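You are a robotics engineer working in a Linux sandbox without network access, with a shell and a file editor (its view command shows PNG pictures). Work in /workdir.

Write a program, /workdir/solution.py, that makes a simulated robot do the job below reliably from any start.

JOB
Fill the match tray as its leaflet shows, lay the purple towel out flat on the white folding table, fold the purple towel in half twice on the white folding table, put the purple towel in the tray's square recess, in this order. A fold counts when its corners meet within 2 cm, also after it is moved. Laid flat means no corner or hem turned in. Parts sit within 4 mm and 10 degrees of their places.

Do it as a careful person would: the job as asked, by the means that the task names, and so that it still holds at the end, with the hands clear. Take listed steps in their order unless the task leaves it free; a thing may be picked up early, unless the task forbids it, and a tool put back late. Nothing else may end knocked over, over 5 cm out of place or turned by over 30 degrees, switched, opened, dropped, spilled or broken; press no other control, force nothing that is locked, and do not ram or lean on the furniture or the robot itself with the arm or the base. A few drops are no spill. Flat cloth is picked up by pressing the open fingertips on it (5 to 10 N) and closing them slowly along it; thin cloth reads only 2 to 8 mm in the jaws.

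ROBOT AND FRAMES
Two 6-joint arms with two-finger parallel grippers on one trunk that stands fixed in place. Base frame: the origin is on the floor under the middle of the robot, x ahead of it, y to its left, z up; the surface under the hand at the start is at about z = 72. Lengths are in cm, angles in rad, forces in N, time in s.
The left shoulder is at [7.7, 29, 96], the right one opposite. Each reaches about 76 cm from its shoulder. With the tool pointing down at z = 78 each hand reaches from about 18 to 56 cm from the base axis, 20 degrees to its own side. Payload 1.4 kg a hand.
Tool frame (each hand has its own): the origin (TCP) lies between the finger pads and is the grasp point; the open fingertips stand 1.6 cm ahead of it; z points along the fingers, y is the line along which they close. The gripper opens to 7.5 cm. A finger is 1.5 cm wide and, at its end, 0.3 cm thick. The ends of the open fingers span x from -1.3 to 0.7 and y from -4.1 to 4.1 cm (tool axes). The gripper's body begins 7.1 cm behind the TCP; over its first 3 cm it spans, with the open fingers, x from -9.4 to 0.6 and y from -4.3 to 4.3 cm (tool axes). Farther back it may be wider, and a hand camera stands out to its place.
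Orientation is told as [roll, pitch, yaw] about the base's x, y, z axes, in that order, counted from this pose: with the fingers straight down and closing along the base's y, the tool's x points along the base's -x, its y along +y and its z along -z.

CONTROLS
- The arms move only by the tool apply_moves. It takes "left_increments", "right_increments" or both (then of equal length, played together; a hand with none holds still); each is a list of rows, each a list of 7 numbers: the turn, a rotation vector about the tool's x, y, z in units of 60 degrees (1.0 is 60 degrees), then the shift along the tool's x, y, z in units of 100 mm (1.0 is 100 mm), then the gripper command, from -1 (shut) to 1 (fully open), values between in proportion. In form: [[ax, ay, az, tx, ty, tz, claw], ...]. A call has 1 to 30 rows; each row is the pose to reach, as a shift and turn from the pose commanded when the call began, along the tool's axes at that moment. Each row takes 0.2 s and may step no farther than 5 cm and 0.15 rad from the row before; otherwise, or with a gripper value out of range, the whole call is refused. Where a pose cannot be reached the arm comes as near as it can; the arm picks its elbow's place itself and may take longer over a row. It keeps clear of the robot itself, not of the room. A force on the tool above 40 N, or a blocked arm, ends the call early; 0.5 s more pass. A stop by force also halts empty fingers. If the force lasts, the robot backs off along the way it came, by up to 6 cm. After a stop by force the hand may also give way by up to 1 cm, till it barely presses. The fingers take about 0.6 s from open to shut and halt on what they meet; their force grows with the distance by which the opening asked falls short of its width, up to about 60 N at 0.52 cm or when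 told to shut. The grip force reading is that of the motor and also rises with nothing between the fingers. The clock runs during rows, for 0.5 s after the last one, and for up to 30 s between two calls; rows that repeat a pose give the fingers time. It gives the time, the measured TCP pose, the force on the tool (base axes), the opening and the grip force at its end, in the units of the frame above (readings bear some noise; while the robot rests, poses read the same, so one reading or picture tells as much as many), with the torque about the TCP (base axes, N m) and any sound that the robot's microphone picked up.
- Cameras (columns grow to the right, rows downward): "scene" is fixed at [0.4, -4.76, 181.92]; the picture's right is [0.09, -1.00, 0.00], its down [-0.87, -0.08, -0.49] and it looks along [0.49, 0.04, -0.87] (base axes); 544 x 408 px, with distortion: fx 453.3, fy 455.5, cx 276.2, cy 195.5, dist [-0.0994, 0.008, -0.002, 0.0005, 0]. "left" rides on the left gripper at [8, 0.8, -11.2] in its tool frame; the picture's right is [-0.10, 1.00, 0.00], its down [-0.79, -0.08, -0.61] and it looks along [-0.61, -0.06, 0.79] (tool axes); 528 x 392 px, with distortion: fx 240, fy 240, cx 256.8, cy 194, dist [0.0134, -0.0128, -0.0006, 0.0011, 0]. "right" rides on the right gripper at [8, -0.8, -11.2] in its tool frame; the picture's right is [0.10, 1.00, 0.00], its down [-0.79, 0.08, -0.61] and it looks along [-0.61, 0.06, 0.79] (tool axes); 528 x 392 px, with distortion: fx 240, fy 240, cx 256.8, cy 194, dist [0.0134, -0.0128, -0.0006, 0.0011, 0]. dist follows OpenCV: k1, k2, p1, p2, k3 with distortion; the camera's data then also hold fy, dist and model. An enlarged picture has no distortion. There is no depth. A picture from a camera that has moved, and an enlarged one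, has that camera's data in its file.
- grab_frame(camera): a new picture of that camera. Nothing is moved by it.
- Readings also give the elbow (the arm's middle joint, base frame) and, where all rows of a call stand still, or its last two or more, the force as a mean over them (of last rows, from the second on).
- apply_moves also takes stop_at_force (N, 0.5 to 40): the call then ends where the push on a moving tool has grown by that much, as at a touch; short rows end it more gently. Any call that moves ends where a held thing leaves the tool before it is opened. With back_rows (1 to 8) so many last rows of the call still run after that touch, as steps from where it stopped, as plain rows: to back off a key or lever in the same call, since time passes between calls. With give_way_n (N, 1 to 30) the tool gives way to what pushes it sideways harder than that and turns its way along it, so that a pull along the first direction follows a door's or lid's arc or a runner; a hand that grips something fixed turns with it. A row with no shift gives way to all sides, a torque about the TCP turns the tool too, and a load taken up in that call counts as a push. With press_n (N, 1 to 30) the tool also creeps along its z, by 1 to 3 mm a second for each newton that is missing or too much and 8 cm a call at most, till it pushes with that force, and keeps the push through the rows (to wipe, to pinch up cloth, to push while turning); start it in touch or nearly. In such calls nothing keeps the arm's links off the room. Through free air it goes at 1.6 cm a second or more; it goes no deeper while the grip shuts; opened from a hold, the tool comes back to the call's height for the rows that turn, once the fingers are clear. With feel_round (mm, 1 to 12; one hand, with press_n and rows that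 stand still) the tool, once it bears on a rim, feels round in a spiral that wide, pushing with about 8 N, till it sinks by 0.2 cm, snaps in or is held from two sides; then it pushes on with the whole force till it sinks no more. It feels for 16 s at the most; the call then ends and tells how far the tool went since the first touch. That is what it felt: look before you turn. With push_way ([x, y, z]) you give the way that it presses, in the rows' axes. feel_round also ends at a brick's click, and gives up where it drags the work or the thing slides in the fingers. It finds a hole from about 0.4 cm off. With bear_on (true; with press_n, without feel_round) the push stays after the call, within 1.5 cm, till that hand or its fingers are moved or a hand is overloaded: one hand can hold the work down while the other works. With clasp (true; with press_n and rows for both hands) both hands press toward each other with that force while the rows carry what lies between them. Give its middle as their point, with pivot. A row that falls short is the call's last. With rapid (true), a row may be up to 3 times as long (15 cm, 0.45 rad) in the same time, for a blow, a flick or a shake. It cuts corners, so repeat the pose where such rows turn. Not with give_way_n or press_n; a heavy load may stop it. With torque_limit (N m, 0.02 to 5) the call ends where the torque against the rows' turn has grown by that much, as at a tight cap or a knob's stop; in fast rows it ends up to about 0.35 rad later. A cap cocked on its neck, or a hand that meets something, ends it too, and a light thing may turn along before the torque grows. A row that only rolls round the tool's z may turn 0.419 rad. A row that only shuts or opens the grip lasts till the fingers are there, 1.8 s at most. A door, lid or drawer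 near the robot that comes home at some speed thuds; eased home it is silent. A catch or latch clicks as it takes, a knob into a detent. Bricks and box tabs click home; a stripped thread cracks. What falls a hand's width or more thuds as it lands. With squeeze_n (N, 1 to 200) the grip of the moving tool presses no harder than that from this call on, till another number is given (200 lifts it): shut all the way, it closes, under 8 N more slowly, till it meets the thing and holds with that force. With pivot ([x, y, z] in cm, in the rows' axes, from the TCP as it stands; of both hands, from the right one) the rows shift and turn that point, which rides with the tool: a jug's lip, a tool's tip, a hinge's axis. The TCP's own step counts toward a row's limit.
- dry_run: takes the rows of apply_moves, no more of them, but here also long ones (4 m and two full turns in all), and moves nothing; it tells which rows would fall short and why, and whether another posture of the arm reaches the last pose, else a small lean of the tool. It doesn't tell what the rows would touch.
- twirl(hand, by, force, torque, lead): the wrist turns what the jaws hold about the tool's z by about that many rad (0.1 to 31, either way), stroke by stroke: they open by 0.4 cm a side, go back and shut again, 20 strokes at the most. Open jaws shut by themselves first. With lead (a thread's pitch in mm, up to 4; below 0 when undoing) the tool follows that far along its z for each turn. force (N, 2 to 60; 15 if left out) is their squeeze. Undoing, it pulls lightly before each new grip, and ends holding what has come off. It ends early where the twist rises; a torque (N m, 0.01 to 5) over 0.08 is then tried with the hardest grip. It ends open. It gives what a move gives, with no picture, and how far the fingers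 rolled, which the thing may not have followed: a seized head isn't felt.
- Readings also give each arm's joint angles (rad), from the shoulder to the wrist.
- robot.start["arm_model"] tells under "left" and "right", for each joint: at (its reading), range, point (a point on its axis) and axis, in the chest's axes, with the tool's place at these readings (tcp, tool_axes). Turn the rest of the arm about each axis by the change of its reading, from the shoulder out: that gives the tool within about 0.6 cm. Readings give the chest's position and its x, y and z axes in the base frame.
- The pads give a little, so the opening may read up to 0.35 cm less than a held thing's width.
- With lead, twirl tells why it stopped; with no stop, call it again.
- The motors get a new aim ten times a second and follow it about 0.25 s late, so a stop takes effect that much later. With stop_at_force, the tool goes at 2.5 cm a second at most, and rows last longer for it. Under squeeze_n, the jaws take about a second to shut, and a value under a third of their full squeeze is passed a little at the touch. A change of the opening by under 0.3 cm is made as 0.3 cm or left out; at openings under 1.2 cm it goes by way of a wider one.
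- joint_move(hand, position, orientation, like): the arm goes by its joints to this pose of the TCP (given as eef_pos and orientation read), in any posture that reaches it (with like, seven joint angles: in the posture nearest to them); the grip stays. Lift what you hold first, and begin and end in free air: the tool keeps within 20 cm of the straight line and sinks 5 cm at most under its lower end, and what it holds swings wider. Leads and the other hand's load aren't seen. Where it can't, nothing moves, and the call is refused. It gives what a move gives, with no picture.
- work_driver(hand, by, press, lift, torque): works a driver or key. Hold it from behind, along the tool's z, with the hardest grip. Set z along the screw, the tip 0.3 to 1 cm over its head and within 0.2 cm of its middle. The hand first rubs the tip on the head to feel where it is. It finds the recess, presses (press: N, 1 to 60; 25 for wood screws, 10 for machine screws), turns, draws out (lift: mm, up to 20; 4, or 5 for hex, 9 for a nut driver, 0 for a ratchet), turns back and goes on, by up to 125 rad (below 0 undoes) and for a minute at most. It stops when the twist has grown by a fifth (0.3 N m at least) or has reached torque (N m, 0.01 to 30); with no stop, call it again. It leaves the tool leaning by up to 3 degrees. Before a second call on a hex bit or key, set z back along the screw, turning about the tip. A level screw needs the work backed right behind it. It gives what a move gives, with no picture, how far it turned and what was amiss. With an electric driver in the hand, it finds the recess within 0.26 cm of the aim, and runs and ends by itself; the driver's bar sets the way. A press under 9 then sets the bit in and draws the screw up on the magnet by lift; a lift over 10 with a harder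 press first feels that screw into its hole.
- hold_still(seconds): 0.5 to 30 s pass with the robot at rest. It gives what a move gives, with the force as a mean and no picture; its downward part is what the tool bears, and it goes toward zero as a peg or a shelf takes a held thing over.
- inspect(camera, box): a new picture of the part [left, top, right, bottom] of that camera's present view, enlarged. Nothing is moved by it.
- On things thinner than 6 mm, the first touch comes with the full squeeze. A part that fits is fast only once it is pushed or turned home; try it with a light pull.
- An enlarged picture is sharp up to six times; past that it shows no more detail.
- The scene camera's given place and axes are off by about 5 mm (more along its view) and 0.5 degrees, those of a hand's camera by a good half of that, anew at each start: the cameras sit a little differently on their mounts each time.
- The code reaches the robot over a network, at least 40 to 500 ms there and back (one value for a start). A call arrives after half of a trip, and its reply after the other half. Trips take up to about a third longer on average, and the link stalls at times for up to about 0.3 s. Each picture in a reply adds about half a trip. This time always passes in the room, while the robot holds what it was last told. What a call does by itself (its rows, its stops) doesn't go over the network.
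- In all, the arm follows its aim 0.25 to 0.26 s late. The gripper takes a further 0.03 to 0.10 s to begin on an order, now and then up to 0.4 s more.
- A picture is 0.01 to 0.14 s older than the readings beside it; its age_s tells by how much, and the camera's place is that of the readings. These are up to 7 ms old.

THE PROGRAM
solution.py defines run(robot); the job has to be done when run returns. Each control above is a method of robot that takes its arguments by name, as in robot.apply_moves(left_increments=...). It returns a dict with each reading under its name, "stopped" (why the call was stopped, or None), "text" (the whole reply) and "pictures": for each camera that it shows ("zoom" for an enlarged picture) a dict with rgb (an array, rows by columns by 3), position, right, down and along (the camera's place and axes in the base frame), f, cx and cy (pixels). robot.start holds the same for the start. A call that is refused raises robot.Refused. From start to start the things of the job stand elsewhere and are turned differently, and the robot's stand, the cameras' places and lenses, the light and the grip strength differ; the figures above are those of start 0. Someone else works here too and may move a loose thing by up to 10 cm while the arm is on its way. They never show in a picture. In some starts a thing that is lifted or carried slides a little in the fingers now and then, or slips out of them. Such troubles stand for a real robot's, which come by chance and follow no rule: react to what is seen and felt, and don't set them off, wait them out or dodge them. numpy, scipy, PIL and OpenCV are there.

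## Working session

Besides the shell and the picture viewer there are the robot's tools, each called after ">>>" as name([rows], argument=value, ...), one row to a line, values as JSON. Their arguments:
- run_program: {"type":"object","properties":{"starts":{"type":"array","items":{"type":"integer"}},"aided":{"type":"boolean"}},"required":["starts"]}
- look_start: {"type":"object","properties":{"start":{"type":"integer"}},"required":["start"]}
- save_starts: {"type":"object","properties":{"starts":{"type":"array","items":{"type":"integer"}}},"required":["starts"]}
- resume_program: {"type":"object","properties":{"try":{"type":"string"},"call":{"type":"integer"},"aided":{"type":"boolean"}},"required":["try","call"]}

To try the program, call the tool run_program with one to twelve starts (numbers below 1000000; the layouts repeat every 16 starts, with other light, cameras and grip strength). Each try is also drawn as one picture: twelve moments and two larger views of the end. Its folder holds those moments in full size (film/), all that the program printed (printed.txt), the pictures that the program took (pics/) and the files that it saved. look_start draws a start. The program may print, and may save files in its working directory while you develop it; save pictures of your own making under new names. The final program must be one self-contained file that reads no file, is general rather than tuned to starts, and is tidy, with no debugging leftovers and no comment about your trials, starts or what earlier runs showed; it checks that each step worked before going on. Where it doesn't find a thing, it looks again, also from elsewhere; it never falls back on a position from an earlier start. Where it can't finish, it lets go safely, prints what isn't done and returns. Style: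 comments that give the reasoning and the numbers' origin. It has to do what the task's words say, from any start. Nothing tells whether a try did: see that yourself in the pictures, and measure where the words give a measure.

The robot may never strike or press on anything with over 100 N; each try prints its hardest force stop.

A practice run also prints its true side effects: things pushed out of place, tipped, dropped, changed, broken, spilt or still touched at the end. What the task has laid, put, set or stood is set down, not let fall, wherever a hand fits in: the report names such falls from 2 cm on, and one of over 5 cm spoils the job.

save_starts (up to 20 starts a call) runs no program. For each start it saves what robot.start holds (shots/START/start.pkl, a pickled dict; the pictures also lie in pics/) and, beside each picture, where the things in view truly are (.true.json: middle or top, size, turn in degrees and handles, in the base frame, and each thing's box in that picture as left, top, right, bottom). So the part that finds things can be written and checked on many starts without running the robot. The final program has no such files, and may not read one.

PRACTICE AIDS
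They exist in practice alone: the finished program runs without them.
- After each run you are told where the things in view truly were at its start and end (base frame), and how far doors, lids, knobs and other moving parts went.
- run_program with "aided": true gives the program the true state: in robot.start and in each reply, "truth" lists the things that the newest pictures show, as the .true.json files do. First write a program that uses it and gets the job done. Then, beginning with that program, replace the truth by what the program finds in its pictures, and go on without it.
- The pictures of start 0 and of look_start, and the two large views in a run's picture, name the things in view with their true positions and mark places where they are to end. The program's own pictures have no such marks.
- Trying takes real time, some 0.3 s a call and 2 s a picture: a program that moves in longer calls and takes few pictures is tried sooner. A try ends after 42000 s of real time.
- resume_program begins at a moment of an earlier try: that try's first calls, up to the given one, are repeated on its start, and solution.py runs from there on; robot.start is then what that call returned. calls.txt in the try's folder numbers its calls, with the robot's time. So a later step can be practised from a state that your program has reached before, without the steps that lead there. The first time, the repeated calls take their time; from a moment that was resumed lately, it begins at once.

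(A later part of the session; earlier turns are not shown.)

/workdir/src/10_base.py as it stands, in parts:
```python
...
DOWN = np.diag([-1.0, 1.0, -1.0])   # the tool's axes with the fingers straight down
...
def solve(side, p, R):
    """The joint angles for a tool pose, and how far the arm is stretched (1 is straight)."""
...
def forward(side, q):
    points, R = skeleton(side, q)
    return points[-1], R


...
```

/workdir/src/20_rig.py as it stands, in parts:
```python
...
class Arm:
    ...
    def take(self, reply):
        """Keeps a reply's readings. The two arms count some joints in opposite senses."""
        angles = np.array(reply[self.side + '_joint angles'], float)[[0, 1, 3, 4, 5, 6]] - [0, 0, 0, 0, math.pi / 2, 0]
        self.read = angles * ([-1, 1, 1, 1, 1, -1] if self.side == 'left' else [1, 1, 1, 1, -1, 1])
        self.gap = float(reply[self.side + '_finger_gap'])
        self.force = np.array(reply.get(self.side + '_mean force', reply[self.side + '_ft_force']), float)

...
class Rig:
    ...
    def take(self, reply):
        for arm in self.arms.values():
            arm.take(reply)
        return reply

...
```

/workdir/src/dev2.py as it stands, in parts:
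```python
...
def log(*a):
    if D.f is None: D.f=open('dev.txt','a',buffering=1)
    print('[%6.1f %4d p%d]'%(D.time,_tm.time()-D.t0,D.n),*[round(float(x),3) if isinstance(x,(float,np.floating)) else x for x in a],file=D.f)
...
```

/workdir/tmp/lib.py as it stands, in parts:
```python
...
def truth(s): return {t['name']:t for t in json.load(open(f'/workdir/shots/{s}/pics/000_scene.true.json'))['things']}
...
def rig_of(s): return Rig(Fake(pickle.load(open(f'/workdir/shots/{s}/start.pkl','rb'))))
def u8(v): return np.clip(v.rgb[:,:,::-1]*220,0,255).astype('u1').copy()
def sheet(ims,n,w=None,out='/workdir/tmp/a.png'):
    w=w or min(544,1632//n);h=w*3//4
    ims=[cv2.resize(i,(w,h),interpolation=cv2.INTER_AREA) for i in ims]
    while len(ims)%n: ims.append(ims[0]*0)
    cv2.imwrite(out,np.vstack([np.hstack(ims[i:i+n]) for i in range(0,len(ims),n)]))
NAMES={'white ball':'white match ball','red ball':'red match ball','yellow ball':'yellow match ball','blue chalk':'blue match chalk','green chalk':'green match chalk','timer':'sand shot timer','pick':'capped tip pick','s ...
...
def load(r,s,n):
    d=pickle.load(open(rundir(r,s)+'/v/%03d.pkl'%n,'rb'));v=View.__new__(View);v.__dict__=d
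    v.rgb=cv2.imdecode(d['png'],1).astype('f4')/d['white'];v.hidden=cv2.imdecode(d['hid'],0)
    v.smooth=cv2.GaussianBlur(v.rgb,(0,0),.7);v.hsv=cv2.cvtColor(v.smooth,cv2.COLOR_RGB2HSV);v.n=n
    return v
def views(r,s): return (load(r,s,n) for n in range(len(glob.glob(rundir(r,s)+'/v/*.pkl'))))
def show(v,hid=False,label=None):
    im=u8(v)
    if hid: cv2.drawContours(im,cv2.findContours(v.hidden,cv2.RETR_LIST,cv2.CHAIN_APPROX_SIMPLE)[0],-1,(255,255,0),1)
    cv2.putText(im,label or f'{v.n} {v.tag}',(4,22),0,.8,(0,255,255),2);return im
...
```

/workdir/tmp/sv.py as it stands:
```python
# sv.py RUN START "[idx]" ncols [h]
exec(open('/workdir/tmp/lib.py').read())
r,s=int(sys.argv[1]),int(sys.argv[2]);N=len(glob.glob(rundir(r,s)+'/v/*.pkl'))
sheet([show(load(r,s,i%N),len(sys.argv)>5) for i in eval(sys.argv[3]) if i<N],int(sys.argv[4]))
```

>>> run_program(starts=[0,2,3,5,7,12], aided=true)

```text
start 0: the program ran to its end; ended at 126 s after 78 calls; force stops 0; side effects: none; picture: runs/007_start0/film.png
truly, at the start (base frame, cm): red match ball middle [26.0, -6.0, 75.8], turned -90.0 degrees; yellow match ball middle [34.0, -6.0, 75.8], turned -90.0 degrees; white match ball middle [45.7, -13.1, 75.1], turned 39.0 degrees; blue match chalk middle [39.4, 4.0, 73.3], turned 36.0 degrees; green match chalk middle [32.9, 8.9, 73.3], turned 24.0 degrees; sand shot timer middle [45.0, 11.8, 74.5], turned -7.0 degrees; capped tip pick middle [35.3, -14.7, 74.1], turned 19.0 degrees; round tip shaper middle [51.2, 8.2, 73.5], turned -161.0 degrees; purple towel middle [57.7, -1.8, 74.1], its own corners [[52.9, -2.4, 72.4], [56.5, -10.9, 72.5], [62.8, -9.4, 72.3], [62.6, 9.3, 72.8]], 36% lying open; white folding table top [54.0, 30.0, 72.0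], turned -90.0 degrees; tray's square recess top [33.0, -29.9, 72.4], turned -90.0 degrees; wooden match tray middle [39.5, -29.9, 72.9], turned -90.0 degrees; black ball rest middle [34.0, -6.0, 72.6], turned -90.0 degrees; match tray leaflet middle [78.1, -19.8, 85.3], turned -91.0 degrees
truly, at the end (base frame, cm): red match ball middle [26.0, -6.0, 75.8], turned -90.0 degrees; yellow match ball middle [34.0, -6.0, 75.8], turned -90.0 degrees; white match ball middle [45.7, -13.1, 75.1], turned 39.0 degrees; blue match chalk middle [39.4, 4.0, 73.3], turned 36.0 degrees; green match chalk middle [32.9, 8.9, 73.3], turned 24.0 degrees; sand shot timer middle [45.0, 11.8, 74.5], turned -7.0 degrees; capped tip pick middle [35.3, -14.7, 74.1], turned 19.0 degrees; round tip shaper middle [51.2, 8.2, 73.5], turned -161.0 degrees; purple towel middle [57.7, -1.8, 74.1], its own corners [[52.9, -2.4, 72.4], [56.5, -10.9, 72.5], [62.8, -9.4, 72.3], [62.6, 9.3, 72.8]], 36% lying open; white folding table top [54.0, 30.0, 72.0], turned -90.0 degrees; tray's square recess top [33.0, -29.9, 72.4], turned -90.0 degrees; black ball rest middle [34.0, -6.0, 72.6], turned -90.0 degrees; green t-shirt middle [36.9, 62.0, 75.5], its own corners (two of the hem, then the upper outer ends) [[28.8, 62.5, 72.2], [36.4, 64.3, 72.1], [38.5, 52.2, 72.1], [30.8, 69.3, 72.3]], the middle of its top edge [46.1, 56.7, 72.2], 17% lying open; wooden match tray middle [39.5, -29.9, 72.9], turned -90.0 degrees; match tray leaflet middle [78.1, -19.8, 85.3], turned -91.0 degrees

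start 2: the program ran to its end; ended at 120 s after 83 calls; force stops 0; side effects: none; picture: runs/007_start2/film.png
truly, at the start (base frame, cm): red match ball middle [33.2, 10.6, 75.8], turned -45.0 degrees; yellow match ball middle [38.9, 16.3, 75.8], turned -45.0 degrees; white match ball middle [33.3, 37.3, 75.1], turned -119.0 degrees; blue match chalk middle [45.8, 9.8, 73.3], turned -73.0 degrees; green match chalk middle [19.3, 22.5, 73.3], turned 170.0 degrees; sand shot timer middle [30.6, 18.7, 74.5], turned -133.0 degrees; capped tip pick middle [42.7, 6.7, 74.1], turned -29.0 degrees; round tip shaper middle [52.3, 25.2, 73.5], turned 132.0 degrees; purple towel middle [56.6, 34.8, 73.8], its own corners [[52.4, 30.0, 72.3], [61.5, 28.7, 72.4], [64.3, 32.0, 72.5], [50.9, 47.8, 72.4]], 40% lying open; white folding table top [27.6, 55.9, 72.0], turned -45.0 degrees; tray's square recess top [55.1, -1.4, 72.4], turned -45.0 degrees; black ball rest middle [38.9, 16.3, 72.6], turned -45.0 degrees; wooden match tray middle [59.7, 3.2, 72.9], turned -45.0 degrees
truly, at the end (base frame, cm): red match ball middle [33.2, 10.6, 75.8], turned -45.0 degrees; yellow match ball middle [38.9, 16.3, 75.8], turned -45.0 degrees; white match ball middle [33.3, 37.3, 75.1], turned -119.0 degrees; blue match chalk middle [45.8, 9.8, 73.3], turned -73.0 degrees; green match chalk middle [19.3, 22.5, 73.3], turned 170.0 degrees; sand shot timer middle [30.6, 18.7, 74.5], turned -133.0 degrees; capped tip pick middle [42.7, 6.7, 74.1], turned -29.0 degrees; round tip shaper middle [52.3, 25.2, 73.5], turned 132.0 degrees; purple towel middle [56.6, 34.8, 73.8], its own corners [[52.4, 30.0, 72.3], [61.5, 28.7, 72.4], [64.3, 32.0, 72.5], [50.9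, 47.8, 72.4]], 40% lying open; tray's square recess top [55.1, -1.4, 72.4], turned -45.0 degrees; black ball rest middle [38.9, 16.3, 72.6], turned -45.0 degrees; wooden match tray middle [59.7, 3.2, 72.9], turned -45.0 degrees; match tray leaflet middle [82.0, 37.4, 85.3], turned -44.0 degrees

start 3: the program ran to its end; ended at 117 s after 83 calls; force stops 0; side effects: none; picture: runs/007_start3/film.png
truly, at the start (base frame, cm): red match ball middle [21.0, 4.0, 75.8], turned -90.0 degrees; yellow match ball middle [29.0, 4.0, 75.8], turned -90.0 degrees; white match ball middle [26.0, 20.7, 75.1], turned 10.0 degrees; blue match chalk middle [17.5, -4.0, 73.3], turned -117.0 degrees; green match chalk middle [56.3, -2.7, 73.3], turned -47.0 degrees; sand shot timer middle [56.0, 22.7, 74.5], turned -58.0 degrees; capped tip pick middle [22.6, -2.6, 74.1], turned 118.0 degrees; round tip shaper middle [36.6, 11.9, 73.5], turned 70.0 degrees; purple towel middle [54.8, 10.0, 73.9], its own corners [[48.2, 9.1, 72.3], [53.5, 2.0, 72.4], [57.9, 1.8, 72.6], [60.2, 23.8, 72.8]], 39% lying open; white folding table top [49.0, 40.0, 72.0], turned -90.0 degrees; tray's square recess top [28.0, -19.9, 72.4], turned -90.0 degrees; black ball rest middle [29.0, 4.0, 72.6], turned -90.0 degrees; wooden match tray middle [34.5, -19.9, 72.9], turned -90.0 degrees; match tray leaflet middle [74.0, -10.8, 85.3], turned -92.0 degrees
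truly, at the end (base frame, cm): red match ball middle [21.0, 4.0, 75.8], turned -90.0 degrees; yellow match ball middle [29.0, 4.0, 75.8], turned -90.0 degrees; white match ball middle [26.0, 20.7, 75.1], turned 10.0 degrees; blue match chalk middle [17.5, -4.0, 73.3], turned -117.0 degrees; green match chalk middle [56.3, -2.7, 73.3], turned -47.0 degrees; sand shot timer middle [56.0, 22.7, 74.5], turned -58.0 degrees; capped tip pick middle [22.6, -2.6, 74.1], turned 118.0 degrees; round tip shaper middle [36.6, 11.9, 73.5], turned 70.0 degrees; purple towel middle [54.8, 10.0, 73.9], its own corners [[48.2, 9.1, 72.3], [53.5, 2.0, 72.4], [57.9, 1.8, 72.6], [60.2, 23.8, 72.8]], 39% lying open; white folding table top [49.0, 40.0, 72.0], turned -90.0 degrees; tray's square recess top [28.0, -19.9, 72.4], turned -90.0 degrees; black ball rest middle [29.0, 4.0, 72.6], turned -90.0 degrees; wooden match tray middle [34.5, -19.9, 72.9], turned -90.0 degrees; green t-shirt middle [31.9, 72.0, 75.5], its own corners (two of the hem, then the upper outer ends) [[23.8, 72.5, 72.2], [31.4, 74.3, 72.1], [33.5, 62.2, 72.1], [25.8, 79.3, 72.3]], the middle of its top edge [41.1, 66.7, 72.2], 17% lying open; match tray leaflet middle [74.0, -10.8, 85.3], turned -92.0 degrees

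start 5: the program ran to its end; ended at 116 s after 75 calls; force stops 0; side effects: none; picture: runs/007_start5/film.png
truly, at the start (base frame, cm): red match ball middle [21.0, -11.0, 75.8], turned -90.0 degrees; yellow match ball middle [28.7, -18.0, 75.1], turned 3.0 degrees; white match ball middle [43.7, -10.0, 75.1], turned -14.0 degrees; blue match chalk middle [18.2, 7.3, 73.3], turned -127.0 degrees; green match chalk middle [24.4, -0.5, 73.3], turned 61.0 degrees; sand shot timer middle [35.4, -17.7, 74.5], turned -98.0 degrees; capped tip pick middle [30.8, 1.4, 74.1], turned 61.0 degrees; round tip shaper middle [42.4, -18.8, 73.5], turned -80.0 degrees; purple towel middle [53.7, -7.1, 73.9], its own corners [[48.2, -7.6, 72.4], [53.3, -16.6, 72.5], [58.4, -14.7, 72.3], [57.6, 4.3, 72.8]], 36% lying open; white folding table top [49.0, 25.0, 72.0], turned -90.0 degrees; tray's square recess top [28.0, -34.9, 72.4], turned -90.0 degrees; black ball rest middle [29.0, -11.0, 72.6], turned -90.0 degrees; wooden match tray middle [34.5, -34.9, 72.9], turned -90.0 degrees
truly, at the end (base frame, cm): red match ball middle [21.0, -11.0, 75.8], turned -90.0 degrees; yellow match ball middle [28.7, -18.0, 75.1], turned 3.0 degrees; white match ball middle [43.7, -10.0, 75.1], turned -14.0 degrees; green match chalk middle [24.4, -0.5, 73.3], turned 61.0 degrees; sand shot timer middle [35.4, -17.7, 74.5], turned -98.0 degrees; capped tip pick middle [30.8, 1.4, 74.1], turned 61.0 degrees; round tip shaper middle [42.4, -18.8, 73.5], turned -80.0 degrees; purple towel middle [53.7, -7.1, 73.9], its own corners [[48.2, -7.6, 72.4], [53.3, -16.6, 72.5], [58.4, -14.7, 72.3], [57.6, 4.3, 72.8]], 36% lying open; white folding table top [49.0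, 25.0, 72.0], turned -90.0 degrees; tray's square recess top [28.0, -34.9, 72.4], turned -90.0 degrees; wooden match tray middle [34.5, -34.9, 72.9], turned -90.0 degrees; black ball rest middle [29.0, -11.0, 72.6], turned -90.0 degrees; green t-shirt middle [31.9, 57.0, 75.5], its own corners (two of the hem, then the upper outer ends) [[23.8, 57.5, 72.2], [31.4, 59.3, 72.1], [33.5, 47.2, 72.1], [25.8, 64.3, 72.3]], the middle of its top edge [41.1, 51.7, 72.2], 17% lying open; match tray leaflet middle [73.8, -26.5, 85.3], turned -91.0 degrees; folded green t-shirt middle [32.3, 86.5, 75.1], turned -89.0 degrees; folded green t-shirt middle [33.2, 85.8, 73.0], turned -91.0 degrees

start 7: the program ran to its end; ended at 112 s after 79 calls; force stops 0; side effects: none; picture: runs/007_start7/film.png
truly, at the start (base frame, cm): red match ball middle [19.5, -10.2, 75.8], turned -101.0 degrees; yellow match ball middle [27.3, -11.8, 75.8], turned -101.0 degrees; white match ball middle [19.6, 4.1, 75.1], turned 173.0 degrees; blue match chalk middle [41.7, 7.5, 73.3], turned -148.0 degrees; green match chalk middle [33.3, 8.0, 73.3], turned -46.0 degrees; sand shot timer middle [34.0, -0.4, 74.5], turned -110.0 degrees; capped tip pick middle [32.7, -19.8, 74.1], turned -4.0 degrees; round tip shaper middle [43.6, -13.3, 73.5], turned 27.0 degrees; purple towel middle [54.4, -3.6, 73.7], its own corners [[48.4, -4.5, 72.3], [53.3, -12.3, 72.4], [59.7, -11.2, 72.4], [58.3, 10.3, 72.8]], 43% lying open; white folding table top [49.0, 25.0, 72.0], turned -90.0 degrees; tray's square recess top [28.0, -34.9, 72.4], turned -90.0 degrees; black ball rest middle [27.3, -11.8, 72.6], turned -101.0 degrees; wooden match tray middle [34.5, -34.9, 72.9],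 turned -90.0 degrees; match tray leaflet middle [75.0, -20.9, 85.3], turned -89.0 degrees
truly, at the end (base frame, cm): red match ball middle [19.5, -10.2, 75.8], turned -101.0 degrees; yellow match ball middle [27.3, -11.8, 75.8], turned -101.0 degrees; white match ball middle [19.6, 4.1, 75.1], turned 173.0 degrees; blue match chalk middle [41.7, 7.5, 73.3], turned -148.0 degrees; green match chalk middle [33.3, 8.0, 73.3], turned -46.0 degrees; sand shot timer middle [34.0, -0.4, 74.5], turned -110.0 degrees; capped tip pick middle [32.7, -19.8, 74.1], turned -4.0 degrees; round tip shaper middle [43.6, -13.3, 73.5], turned 27.0 degrees; purple towel middle [54.4, -3.6, 73.7], its own corners [[48.4, -4.5, 72.3], [53.3, -12.3, 72.4], [59.7, -11.2, 72.4], [58.3, 10.3, 72.8]], 43% lying open; white folding table top [49.0, 25.0, 72.0], turned -90.0 degrees; black ball rest middle [27.3, -11.8, 72.6], turned -101.0 degrees; wooden match tray middle [34.5, -34.9, 72.9], turned -90.0 degrees; green t-shirt middle [31.9, 57.0, 75.5], its own corners (two of the hem, then the upper outer ends) [[23.8, 57.5, 72.2], [31.4, 59.3, 72.1], [33.5, 47.2, 72.1], [25.8, 64.3, 72.3]], the middle of its top edge [41.1, 51.7, 72.2], 17% lying open; match tray leaflet middle [75.0, -20.9, 85.3], turned -89.0 degrees

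start 12: the program ran to its end; ended at 103 s after 73 calls; force stops 0; side effects: none; picture: runs/007_start12/film.png
truly, at the start (base frame, cm): red match ball middle [19.7, -15.6, 75.8], turned -89.0 degrees; yellow match ball middle [36.2, -4.8, 75.1], turned -25.0 degrees; white match ball middle [44.0, -18.5, 75.1], turned -142.0 degrees; blue match chalk middle [45.8, -25.3, 73.3], turned 113.0 degrees; green match chalk middle [26.3, -23.4, 73.3], turned -165.0 degrees; sand shot timer middle [31.3, -22.9, 74.5], turned 16.0 degrees; capped tip pick middle [24.4, 0.0, 74.1], turned -43.0 degrees; round tip shaper middle [54.4, -26.1, 73.5], turned -79.0 degrees; purple towel middle [53.2, -11.8, 74.0], its own corners [[47.9, -12.4, 72.4], [52.5, -21.3, 72.5], [57.7, -19.5, 72.3], [57.6, -0.7, 72.8]], 36% lying open; white folding table top [49.0, 20.0, 72.0], turned -90.0 degrees; tray's square recess top [28.0, -39.9, 72.4], turned -90.0 degrees; wooden match tray middle [34.5, -39.9, 72.9], turned -90.0 degrees; black ball rest middle [27.7, -15.5, 72.6], turned -89.0 degrees; match tray leaflet middle [74.1, -30.6, 85.3], turned -89.0 degrees
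truly, at the end (base frame, cm): red match ball middle [19.7, -15.6, 75.8], turned -89.0 degrees; yellow match ball middle [36.2, -4.8, 75.1], turned -25.0 degrees; white match ball middle [44.0, -18.5, 75.1], turned -142.0 degrees; blue match chalk middle [45.8, -25.3, 73.3], turned 113.0 degrees; green match chalk middle [26.3, -23.4, 73.3], turned -165.0 degrees; sand shot timer middle [31.3, -22.9, 74.5], turned 16.0 degrees; capped tip pick middle [24.4, 0.0, 74.1], turned -43.0 degrees; round tip shaper middle [54.4, -26.1, 73.5], turned -79.0 degrees; purple towel middle [53.2, -11.8, 74.0], its own corners [[47.9, -12.4, 72.4], [52.5, -21.3, 72.5], [57.7, -19.5, 72.3], [57.6, -0.7, 72.8]], 36% lying open; white folding table top [49.0, 20.0, 72.0], turned -90.0 degrees; tray's square recess top [28.0, -39.9, 72.4], turned -90.0 degrees; wooden match tray middle [34.5, -39.9, 72.9], turned -90.0 degrees; match tray leaflet middle [74.1, -30.6, 85.3], turned -89.0 degrees; green t-shirt middle [31.9, 52.0, 75.5], its own corners (two of the hem, then the upper outer ends) [[23.8, 52.5, 72.2], [31.4, 54.3, 72.1], [33.5, 42.2, 72.1], [25.8, 59.3, 72.3]], the middle of its top edge [41.1, 46.7, 72.2], 17% lying open; black ball rest middle [27.7, -15.5, 72.6], turned -89.0 degrees; folded green t-shirt middle [32.3, 81.5, 75.1], turned -89.0 degrees
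```

```bash
cd /workdir && cat runs/007_start0/dev.txt | cut -c1-230 && for s in 2 3 5 7 12; do echo == $s; grep -E "adjust|truth|STOP|Trace|fingertips|fit" runs/007_start$s/dev.txt | cut -c1-250 | sed -e 's/array//g' | awk '{ if ($0 ~ /fit q/) {match($0,/q [0-9.]+/); printf "%s; ", substr($0,RSTART,RLENGTH)} else if ($0 ~ /fingertips/) {match($0,/fingertips.*/); printf "%s; ", substr($0,RSTART+11)} else print $0}'; done
```

```text
[  14.2   52 p3] fit q 1.0 dc [-0.6   0.85  0.03] dR [-0.65 -0.01  0.46]
[  14.2   55 p4] fingertips left None
[  17.8   65 p5] fit q 0.997 dc [0.75 2.26 0.01] dR [-0.78  0.28 -1.14]
[  17.8   68 p6] fingertips left None
[  21.2   78 p7] fit q 0.878 dc [-1.16  0.3   0.17] dR [0.18 0.13 1.84]
[  21.2   82 p8] fingertips left None
[  25.5   96 p9] fit q 0.919 dc [-0.04  1.33 -0.16] dR [-0.92 -0.16 -1.18]
[  25.5  100 p10] fingertips left None
[  29.8  112 p11] fit q 0.932 dc [-0.71  0.63 -0.03] dR [-0.02 -0.02  1.91]
[  29.8  115 p12] fingertips left None
[  33.2  124 p13] fit q 1.0 dc [-1.28  0.52 -0.03] dR [-0.43 -0.    1.96]
[  33.2  128 p14] fingertips left None
[  36.9  137 p15] fit q 0.99 dc [-1.27  1.06  0.23] dR [-0.03 -0.21  1.9 ]
[  36.9  140 p16] fingertips left None
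[  46.8  174 p17] fingertips left None
[  51.1  189 p18] fit q 0.983 dc [1.54 1.1  0.41] dR [-2.04  2.45 -0.66]
[  51.1  192 p19] fingertips right None
[  54.4  202 p20] fit q 0.994 dc [2.23 0.79 0.37] dR [-2.67  2.76  1.5 ]
[  54.4  205 p21] fingertips right None
[  58.9  218 p22] fit q 1.0 dc [ 2.52  2.46 -0.03] dR [-3.21  3.36 -3.13]
[  58.9  221 p23] fingertips right None
[  66.4  241 p24] fit q 0.856 dc [1.97 0.14 0.34] dR [-1.25  2.1   2.  ]
[  66.4  244 p25] fingertips right None
[  70.8  254 p26] fit q 0.997 dc [1.79 1.34 0.42] dR [-2.32  2.83 -0.93]
[  70.8  257 p27] fingertips right None
[  75.2  270 p28] fit q 0.892 dc [1.6  0.62 0.49] dR [-1.82  2.11  2.2 ]
[  75.2  273 p29] fingertips right None
[  78.2  282 p30] fit q 0.899 dc [1.71 0.54 0.48] dR [-1.91  2.09  2.3 ]
[  78.2  285 p31] fingertips right None
[  86.1  311 p32] fingertips right None
[  86.1  312 p32] adjust tray [ 38.3  -31.15   0.  ] -1.599 (array([-1.79,  0.1 ,  0.34, -1.05,  0.71, -1.78]), array([  7.87,   0.83, -11.36])) (array([-1.08, -0.06,  0.6 ,  2.25, -1.76, -1.86]), array([  7.52,  -0.73, -11.19]))
[  86.1  316 p33] fit q 0.934 dc [-0.44  0.73  0.72] dR [ 0.28  0.45 -1.8 ]
[  86.1  316 p33] truth tray [39.5, -29.9, 72.9] -90.0
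[  95.2  338 p36] survey [25.68 -8.47 94.37] [ 0.01  0.09 -0.02]
[  98.1  345 p37] survey [44.6  -7.31 94.37] [ 0.08  0.12 -0.02]
[ 100.8  350 p37] white ball right 15 err [-0.22  0.01 -0.11] [-0.2   0.35  0.11]
[ 105.5  361 p38] red ball right 15 err [0.06 0.15 0.15] [ 0.24 -0.28  0.05]
[ 109.6  374 p39] yellow ball right 15 err [-0.21 -0.1  -0.14] [-0.24  0.17  0.21]
[ 112.5  384 p40] blue chalk right 15 err [-0.05  0.01  0.08] [ 0.17  0.09 -0.23]
[ 115.1  390 p41] green chalk right 15 err [ 0.02 -0.02 -0.06] [-0.08  0.07 -0.3 ]
[ 118.0  400 p42] timer right 25 err [-0.01  0.02  0.21] [-0.3  -0.12  0.08]
[ 121.8  408 p43] pick right 15 err [-0.06  0.12  0.06] [-0.07  0.22  0.32]
[ 125.6  418 p44] shaper right 25 err [-0.21  0.11  0.34] [ 0.27 -0.04 -0.32]
== 2
q 0.988; left None; q 0.944; left None; q 0.981; left None; q 1.0; left None; q 0.935; left None; q 0.988; left None; q 0.986; left None; left None; q 0.916; right None; q 0.848; right None; q 1.0; right None; q 0.687; right None; q 0.808; right None; q 0.997; right None; q 0.613; right None; right None; [  67.2  249 p31] adjust tray [59.43  4.21  0.  ] 46.491 (([ 1.57,  0.57, -0.15,  3.6 , -0.03,  0.59]), ([  7.98,   1.09, -10.77])) (([ 1.  , -0.02, -0.16,  0.22, -0.15,  0.46]), ([  8.23,  -0.68, -11.42]))
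q 1.0; [  67.2  252 p32] truth tray [59.7, 3.2, 72.9] -45.0
== 3
q 0.977; left None; q 0.856; left None; q 0.954; left None; q 0.972; left None; q 0.946; left None; q 0.961; left None; q 0.815; left None; left None; q 0.914; right None; q 0.77; right None; q 0.83; right None; q 0.879; right None; q 0.85; right None; q 0.886; right None; q 0.969; right None; right None; [  67.5  262 p32] adjust tray [ 34.61 -20.08   0.  ] -0.114 (([ 0.25, -0.04,  0.44,  0.25,  0.16,  0.57]), ([  7.95,   0.81, -11.45])) (([-0.64, -0.22, -0.26,  0.52,  0.13, -0.04]), ([  8.18,  -0.8 , -11.51]))
q 0.589; [  67.5  265 p33] truth tray [34.5, -19.9, 72.9] -90.0
== 5
q 0.99; left None; q 0.868; left None; q 0.874; left None; q 0.937; left None; q 1.0; left None; q 0.988; left None; q 0.873; left None; left None; q 1.0; right None; q 0.906; right None; q 0.997; right None; q 0.912; right [0.2  0.34 0.17 0.  ]; [  57.1  222 p24] adjust tray [ 35.58 -34.5    0.  ] 1.187 (([ 0.61, -0.17,  0.36,  1.44,  2.6 , -1.31]), ([  7.54,   0.83, -10.96])) (([ 0.66,  0.15, -1.05, -0.46,  1.11, -0.88]), ([  8.34,  -0.65, -11.13]))
q 0.942; [  60.8  235 p25] truth tray [34.5, -34.9, 72.9] -90.0
== 7
q 0.988; left None; q 0.871; left None; q 0.293; left None; q 0.927; left None; q 1.0; left None; q 0.966; left None; q 0.251; left None; left None; q 0.997; right None; q 0.814; right None; q 1.0; right None; q 0.922; right None; q 0.937; right None; q 0.925; right None; q 1.0; right None; right None; [  77.5  289 p32] adjust tray [ 34.78 -34.49   0.  ] 0.745 (([ 1.16, -0.18,  1.45,  2.13,  1.68, -0.57]), ([  8.09,   0.78, -11.09])) (([ 0.92, -0.55,  0.48, -0.74, -0.27,  0.27]), ([  7.77,  -0.78, -11.23]))
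q 0.908; [  77.5  292 p33] truth tray [34.5, -34.9, 72.9] -90.0
== 12
q 0.998; left None; q 0.876; left None; q 0.878; left None; q 0.88; left None; left None; q 1.0; right None; q 0.919; right None; q 0.997; right None; q 0.894; right None; q 0.988; right None; q 0.914; right None; q 0.989; right None; right None; [  60.4  235 p25] adjust tray [ 34.71 -39.81   0.  ] -0.034 (([ 0.53, -0.03,  0.71,  0.23, -1.  ,  0.89]), ([  8.06,   0.79, -11.04])) (([-0.29, -0.33,  0.2 , -0.43,  0.54,  3.17]), ([  7.98,  -0.79, -11.26]))
q 0.939; [  60.4  238 p26] truth tray [34.5, -39.9, 72.9] -90.0
```

```bash
cd /workdir && python3 tmp/sv.py 7 7 "range(-12,0)" 4 h
```

```text
(no output)
```

View /workdir/tmp/a.png

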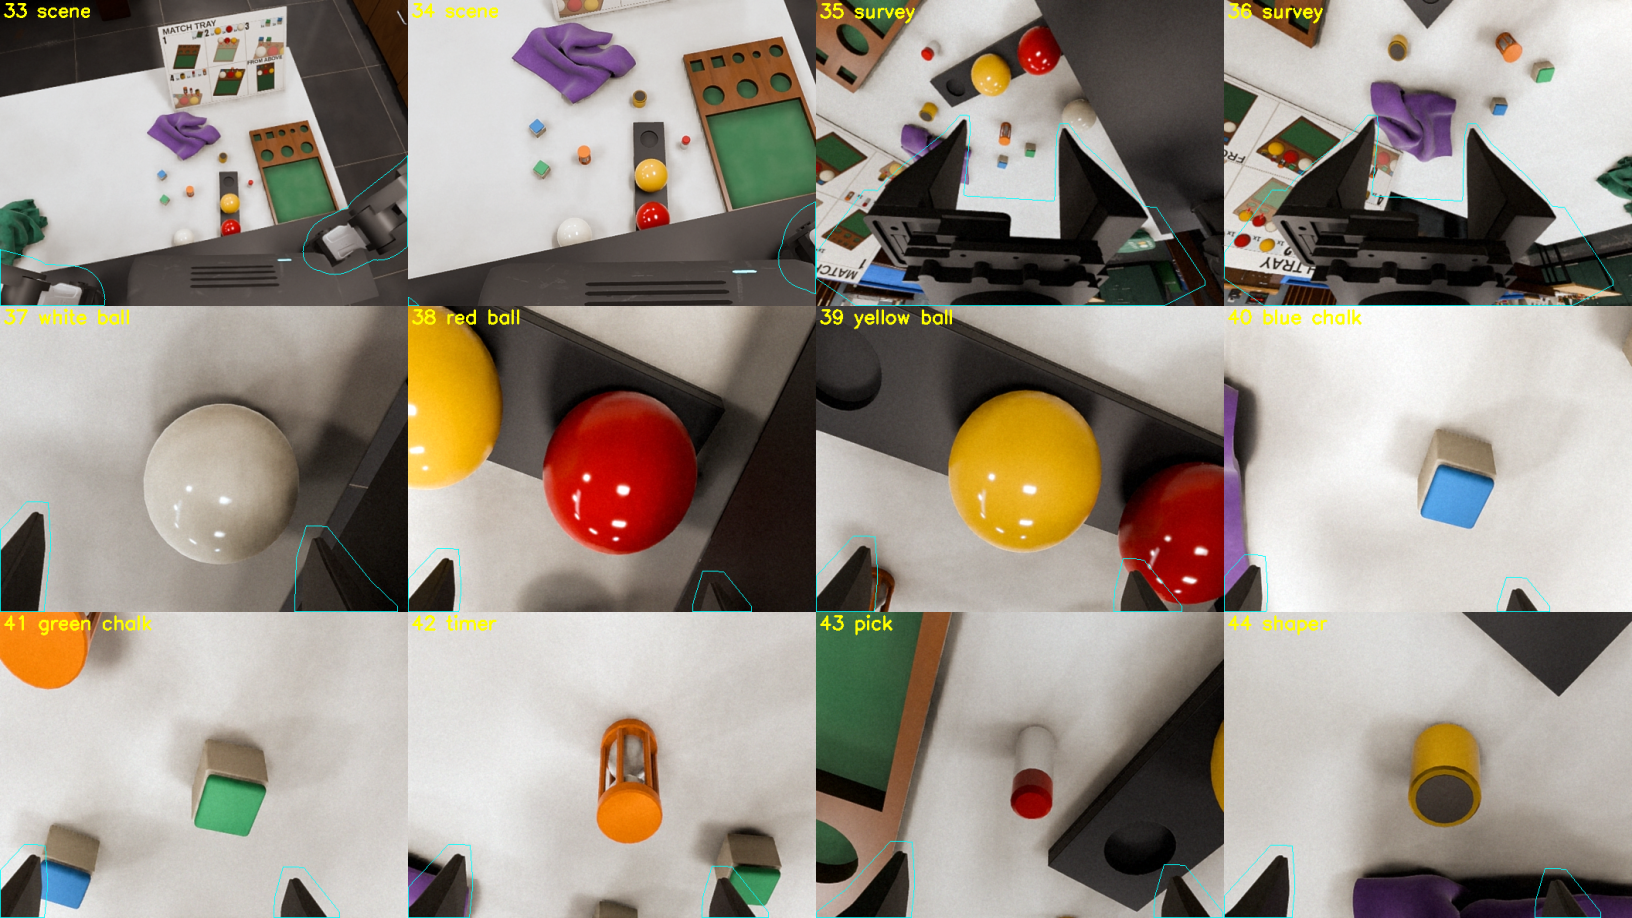

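```bash
cd /workdir && cat > tmp/t2.py <<'E'
exec(open('/workdir/tmp/lib.py').read())
ims=[]
for s in (0,7):
  for v in views(7,s):
    if v.tag=='fingertips': ims.append(show(v,True))
sheet(ims[:30],6)
E
python3 tmp/t2.py
```

```text
(no output)
```

View /workdir/tmp/a.png

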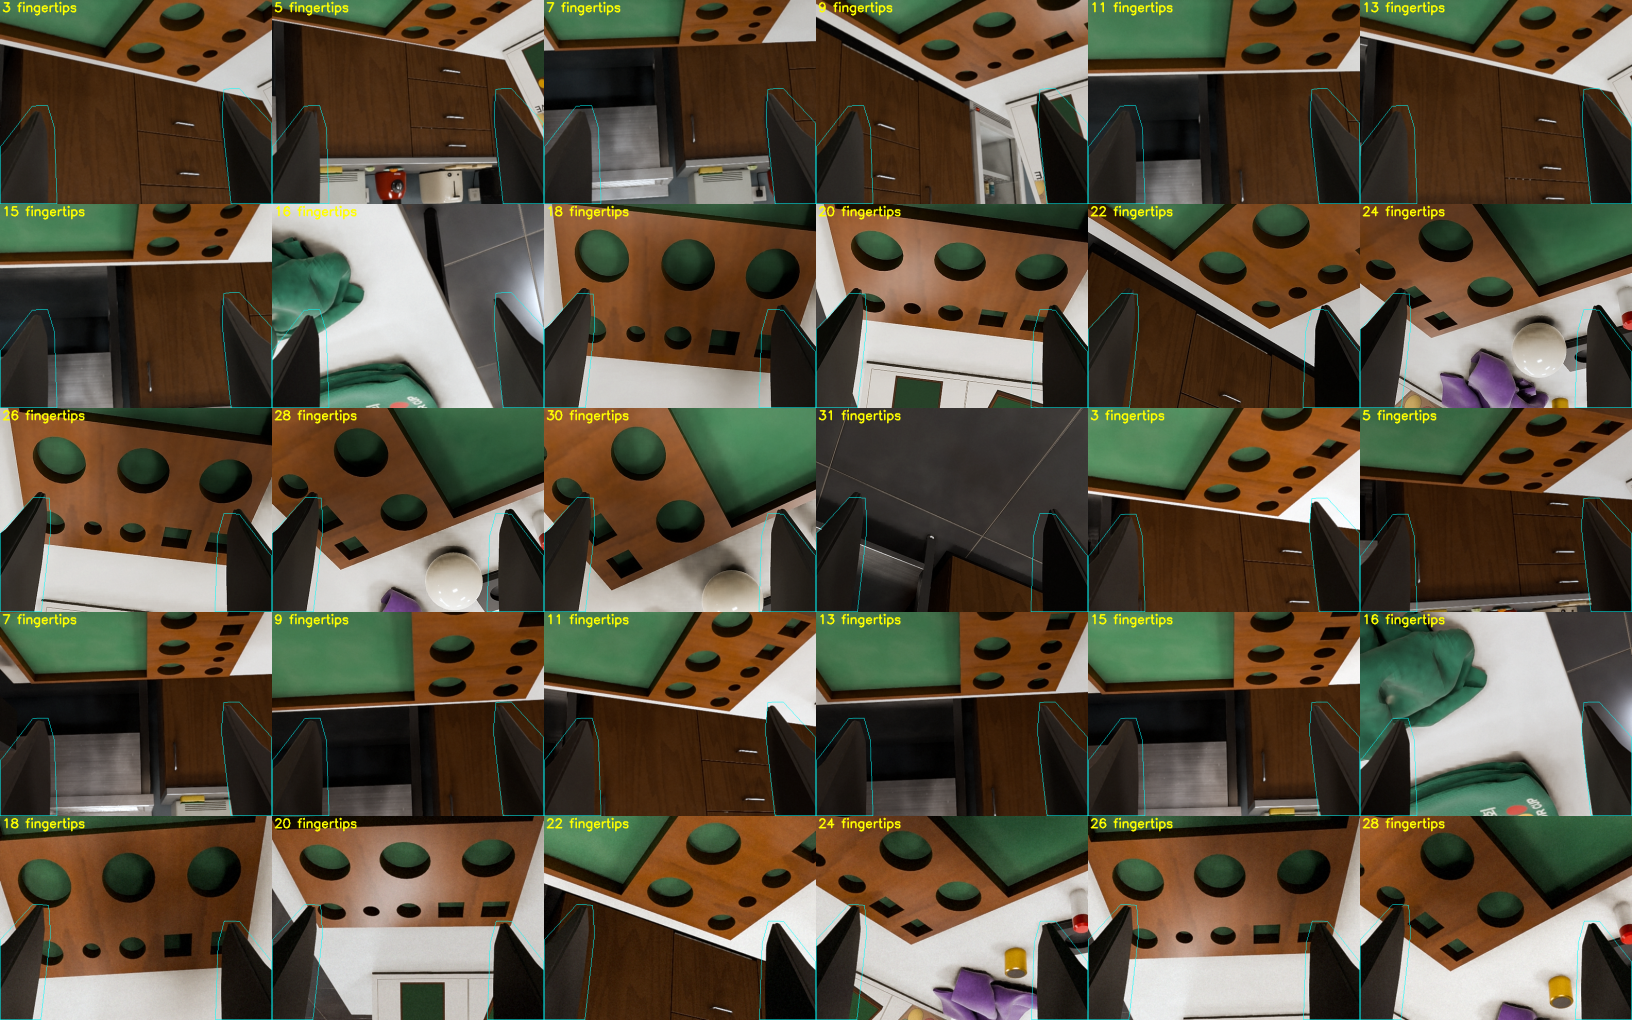

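```bash
cd /workdir && cat > tmp/t3.py <<'E'
exec(open('/workdir/tmp/lib.py').read())
E=[]
for s in(0,3,9):
  rig=rig_of(s);a=rig.arms['right']
  for l in pickle.load(open(f'runs/004_start{s}/log.pkl','rb'))[:19]:
    a.take(l['read']);p=np.array(l['read']['right_eef_pos']);R=Rotation.from_euler('xyz',l['read']['right_orientation']).as_matrix()@DOWN
    E.append(np.r_[(forward('right',a.read)[0]-p)*10,(solve('right',p,R)[0]-a.read)*1000])
  print(s,np.mean(E,0),np.std(E,0));E=[]
ims=[]
for s in (0,2,3,5,7,12):
  for v in views(7,s):
    if v.tag in NAMES and 'ball' not in v.tag and s in(0,3,5):
        c=np.array(v.truth[NAMES[v.tag]]['centre']);im=u8(v);ims.append(im[76:316,104:424])
sheet(ims,5,326)
E
python3 tmp/t3.py
```

```text
0 [ 0.07 -0.14  0.03  0.34 -0.23  0.47 -0.3  -0.06  0.28] [0.18 0.31 0.26 0.64 1.   1.14 1.36 0.75 0.82]
3 [ 0.05  0.01  0.03  0.04 -0.06  0.14  0.01  0.01  0.03] [0.21 0.26 0.23 0.77 0.8  1.08 1.36 0.84 1.13]
9 [ 0.17  0.03  0.19 -0.02 -0.16  1.06 -0.62 -0.09 -0.1 ] [0.21 0.38 0.28 0.8  0.97 1.28 1.15 0.53 1.13]
```

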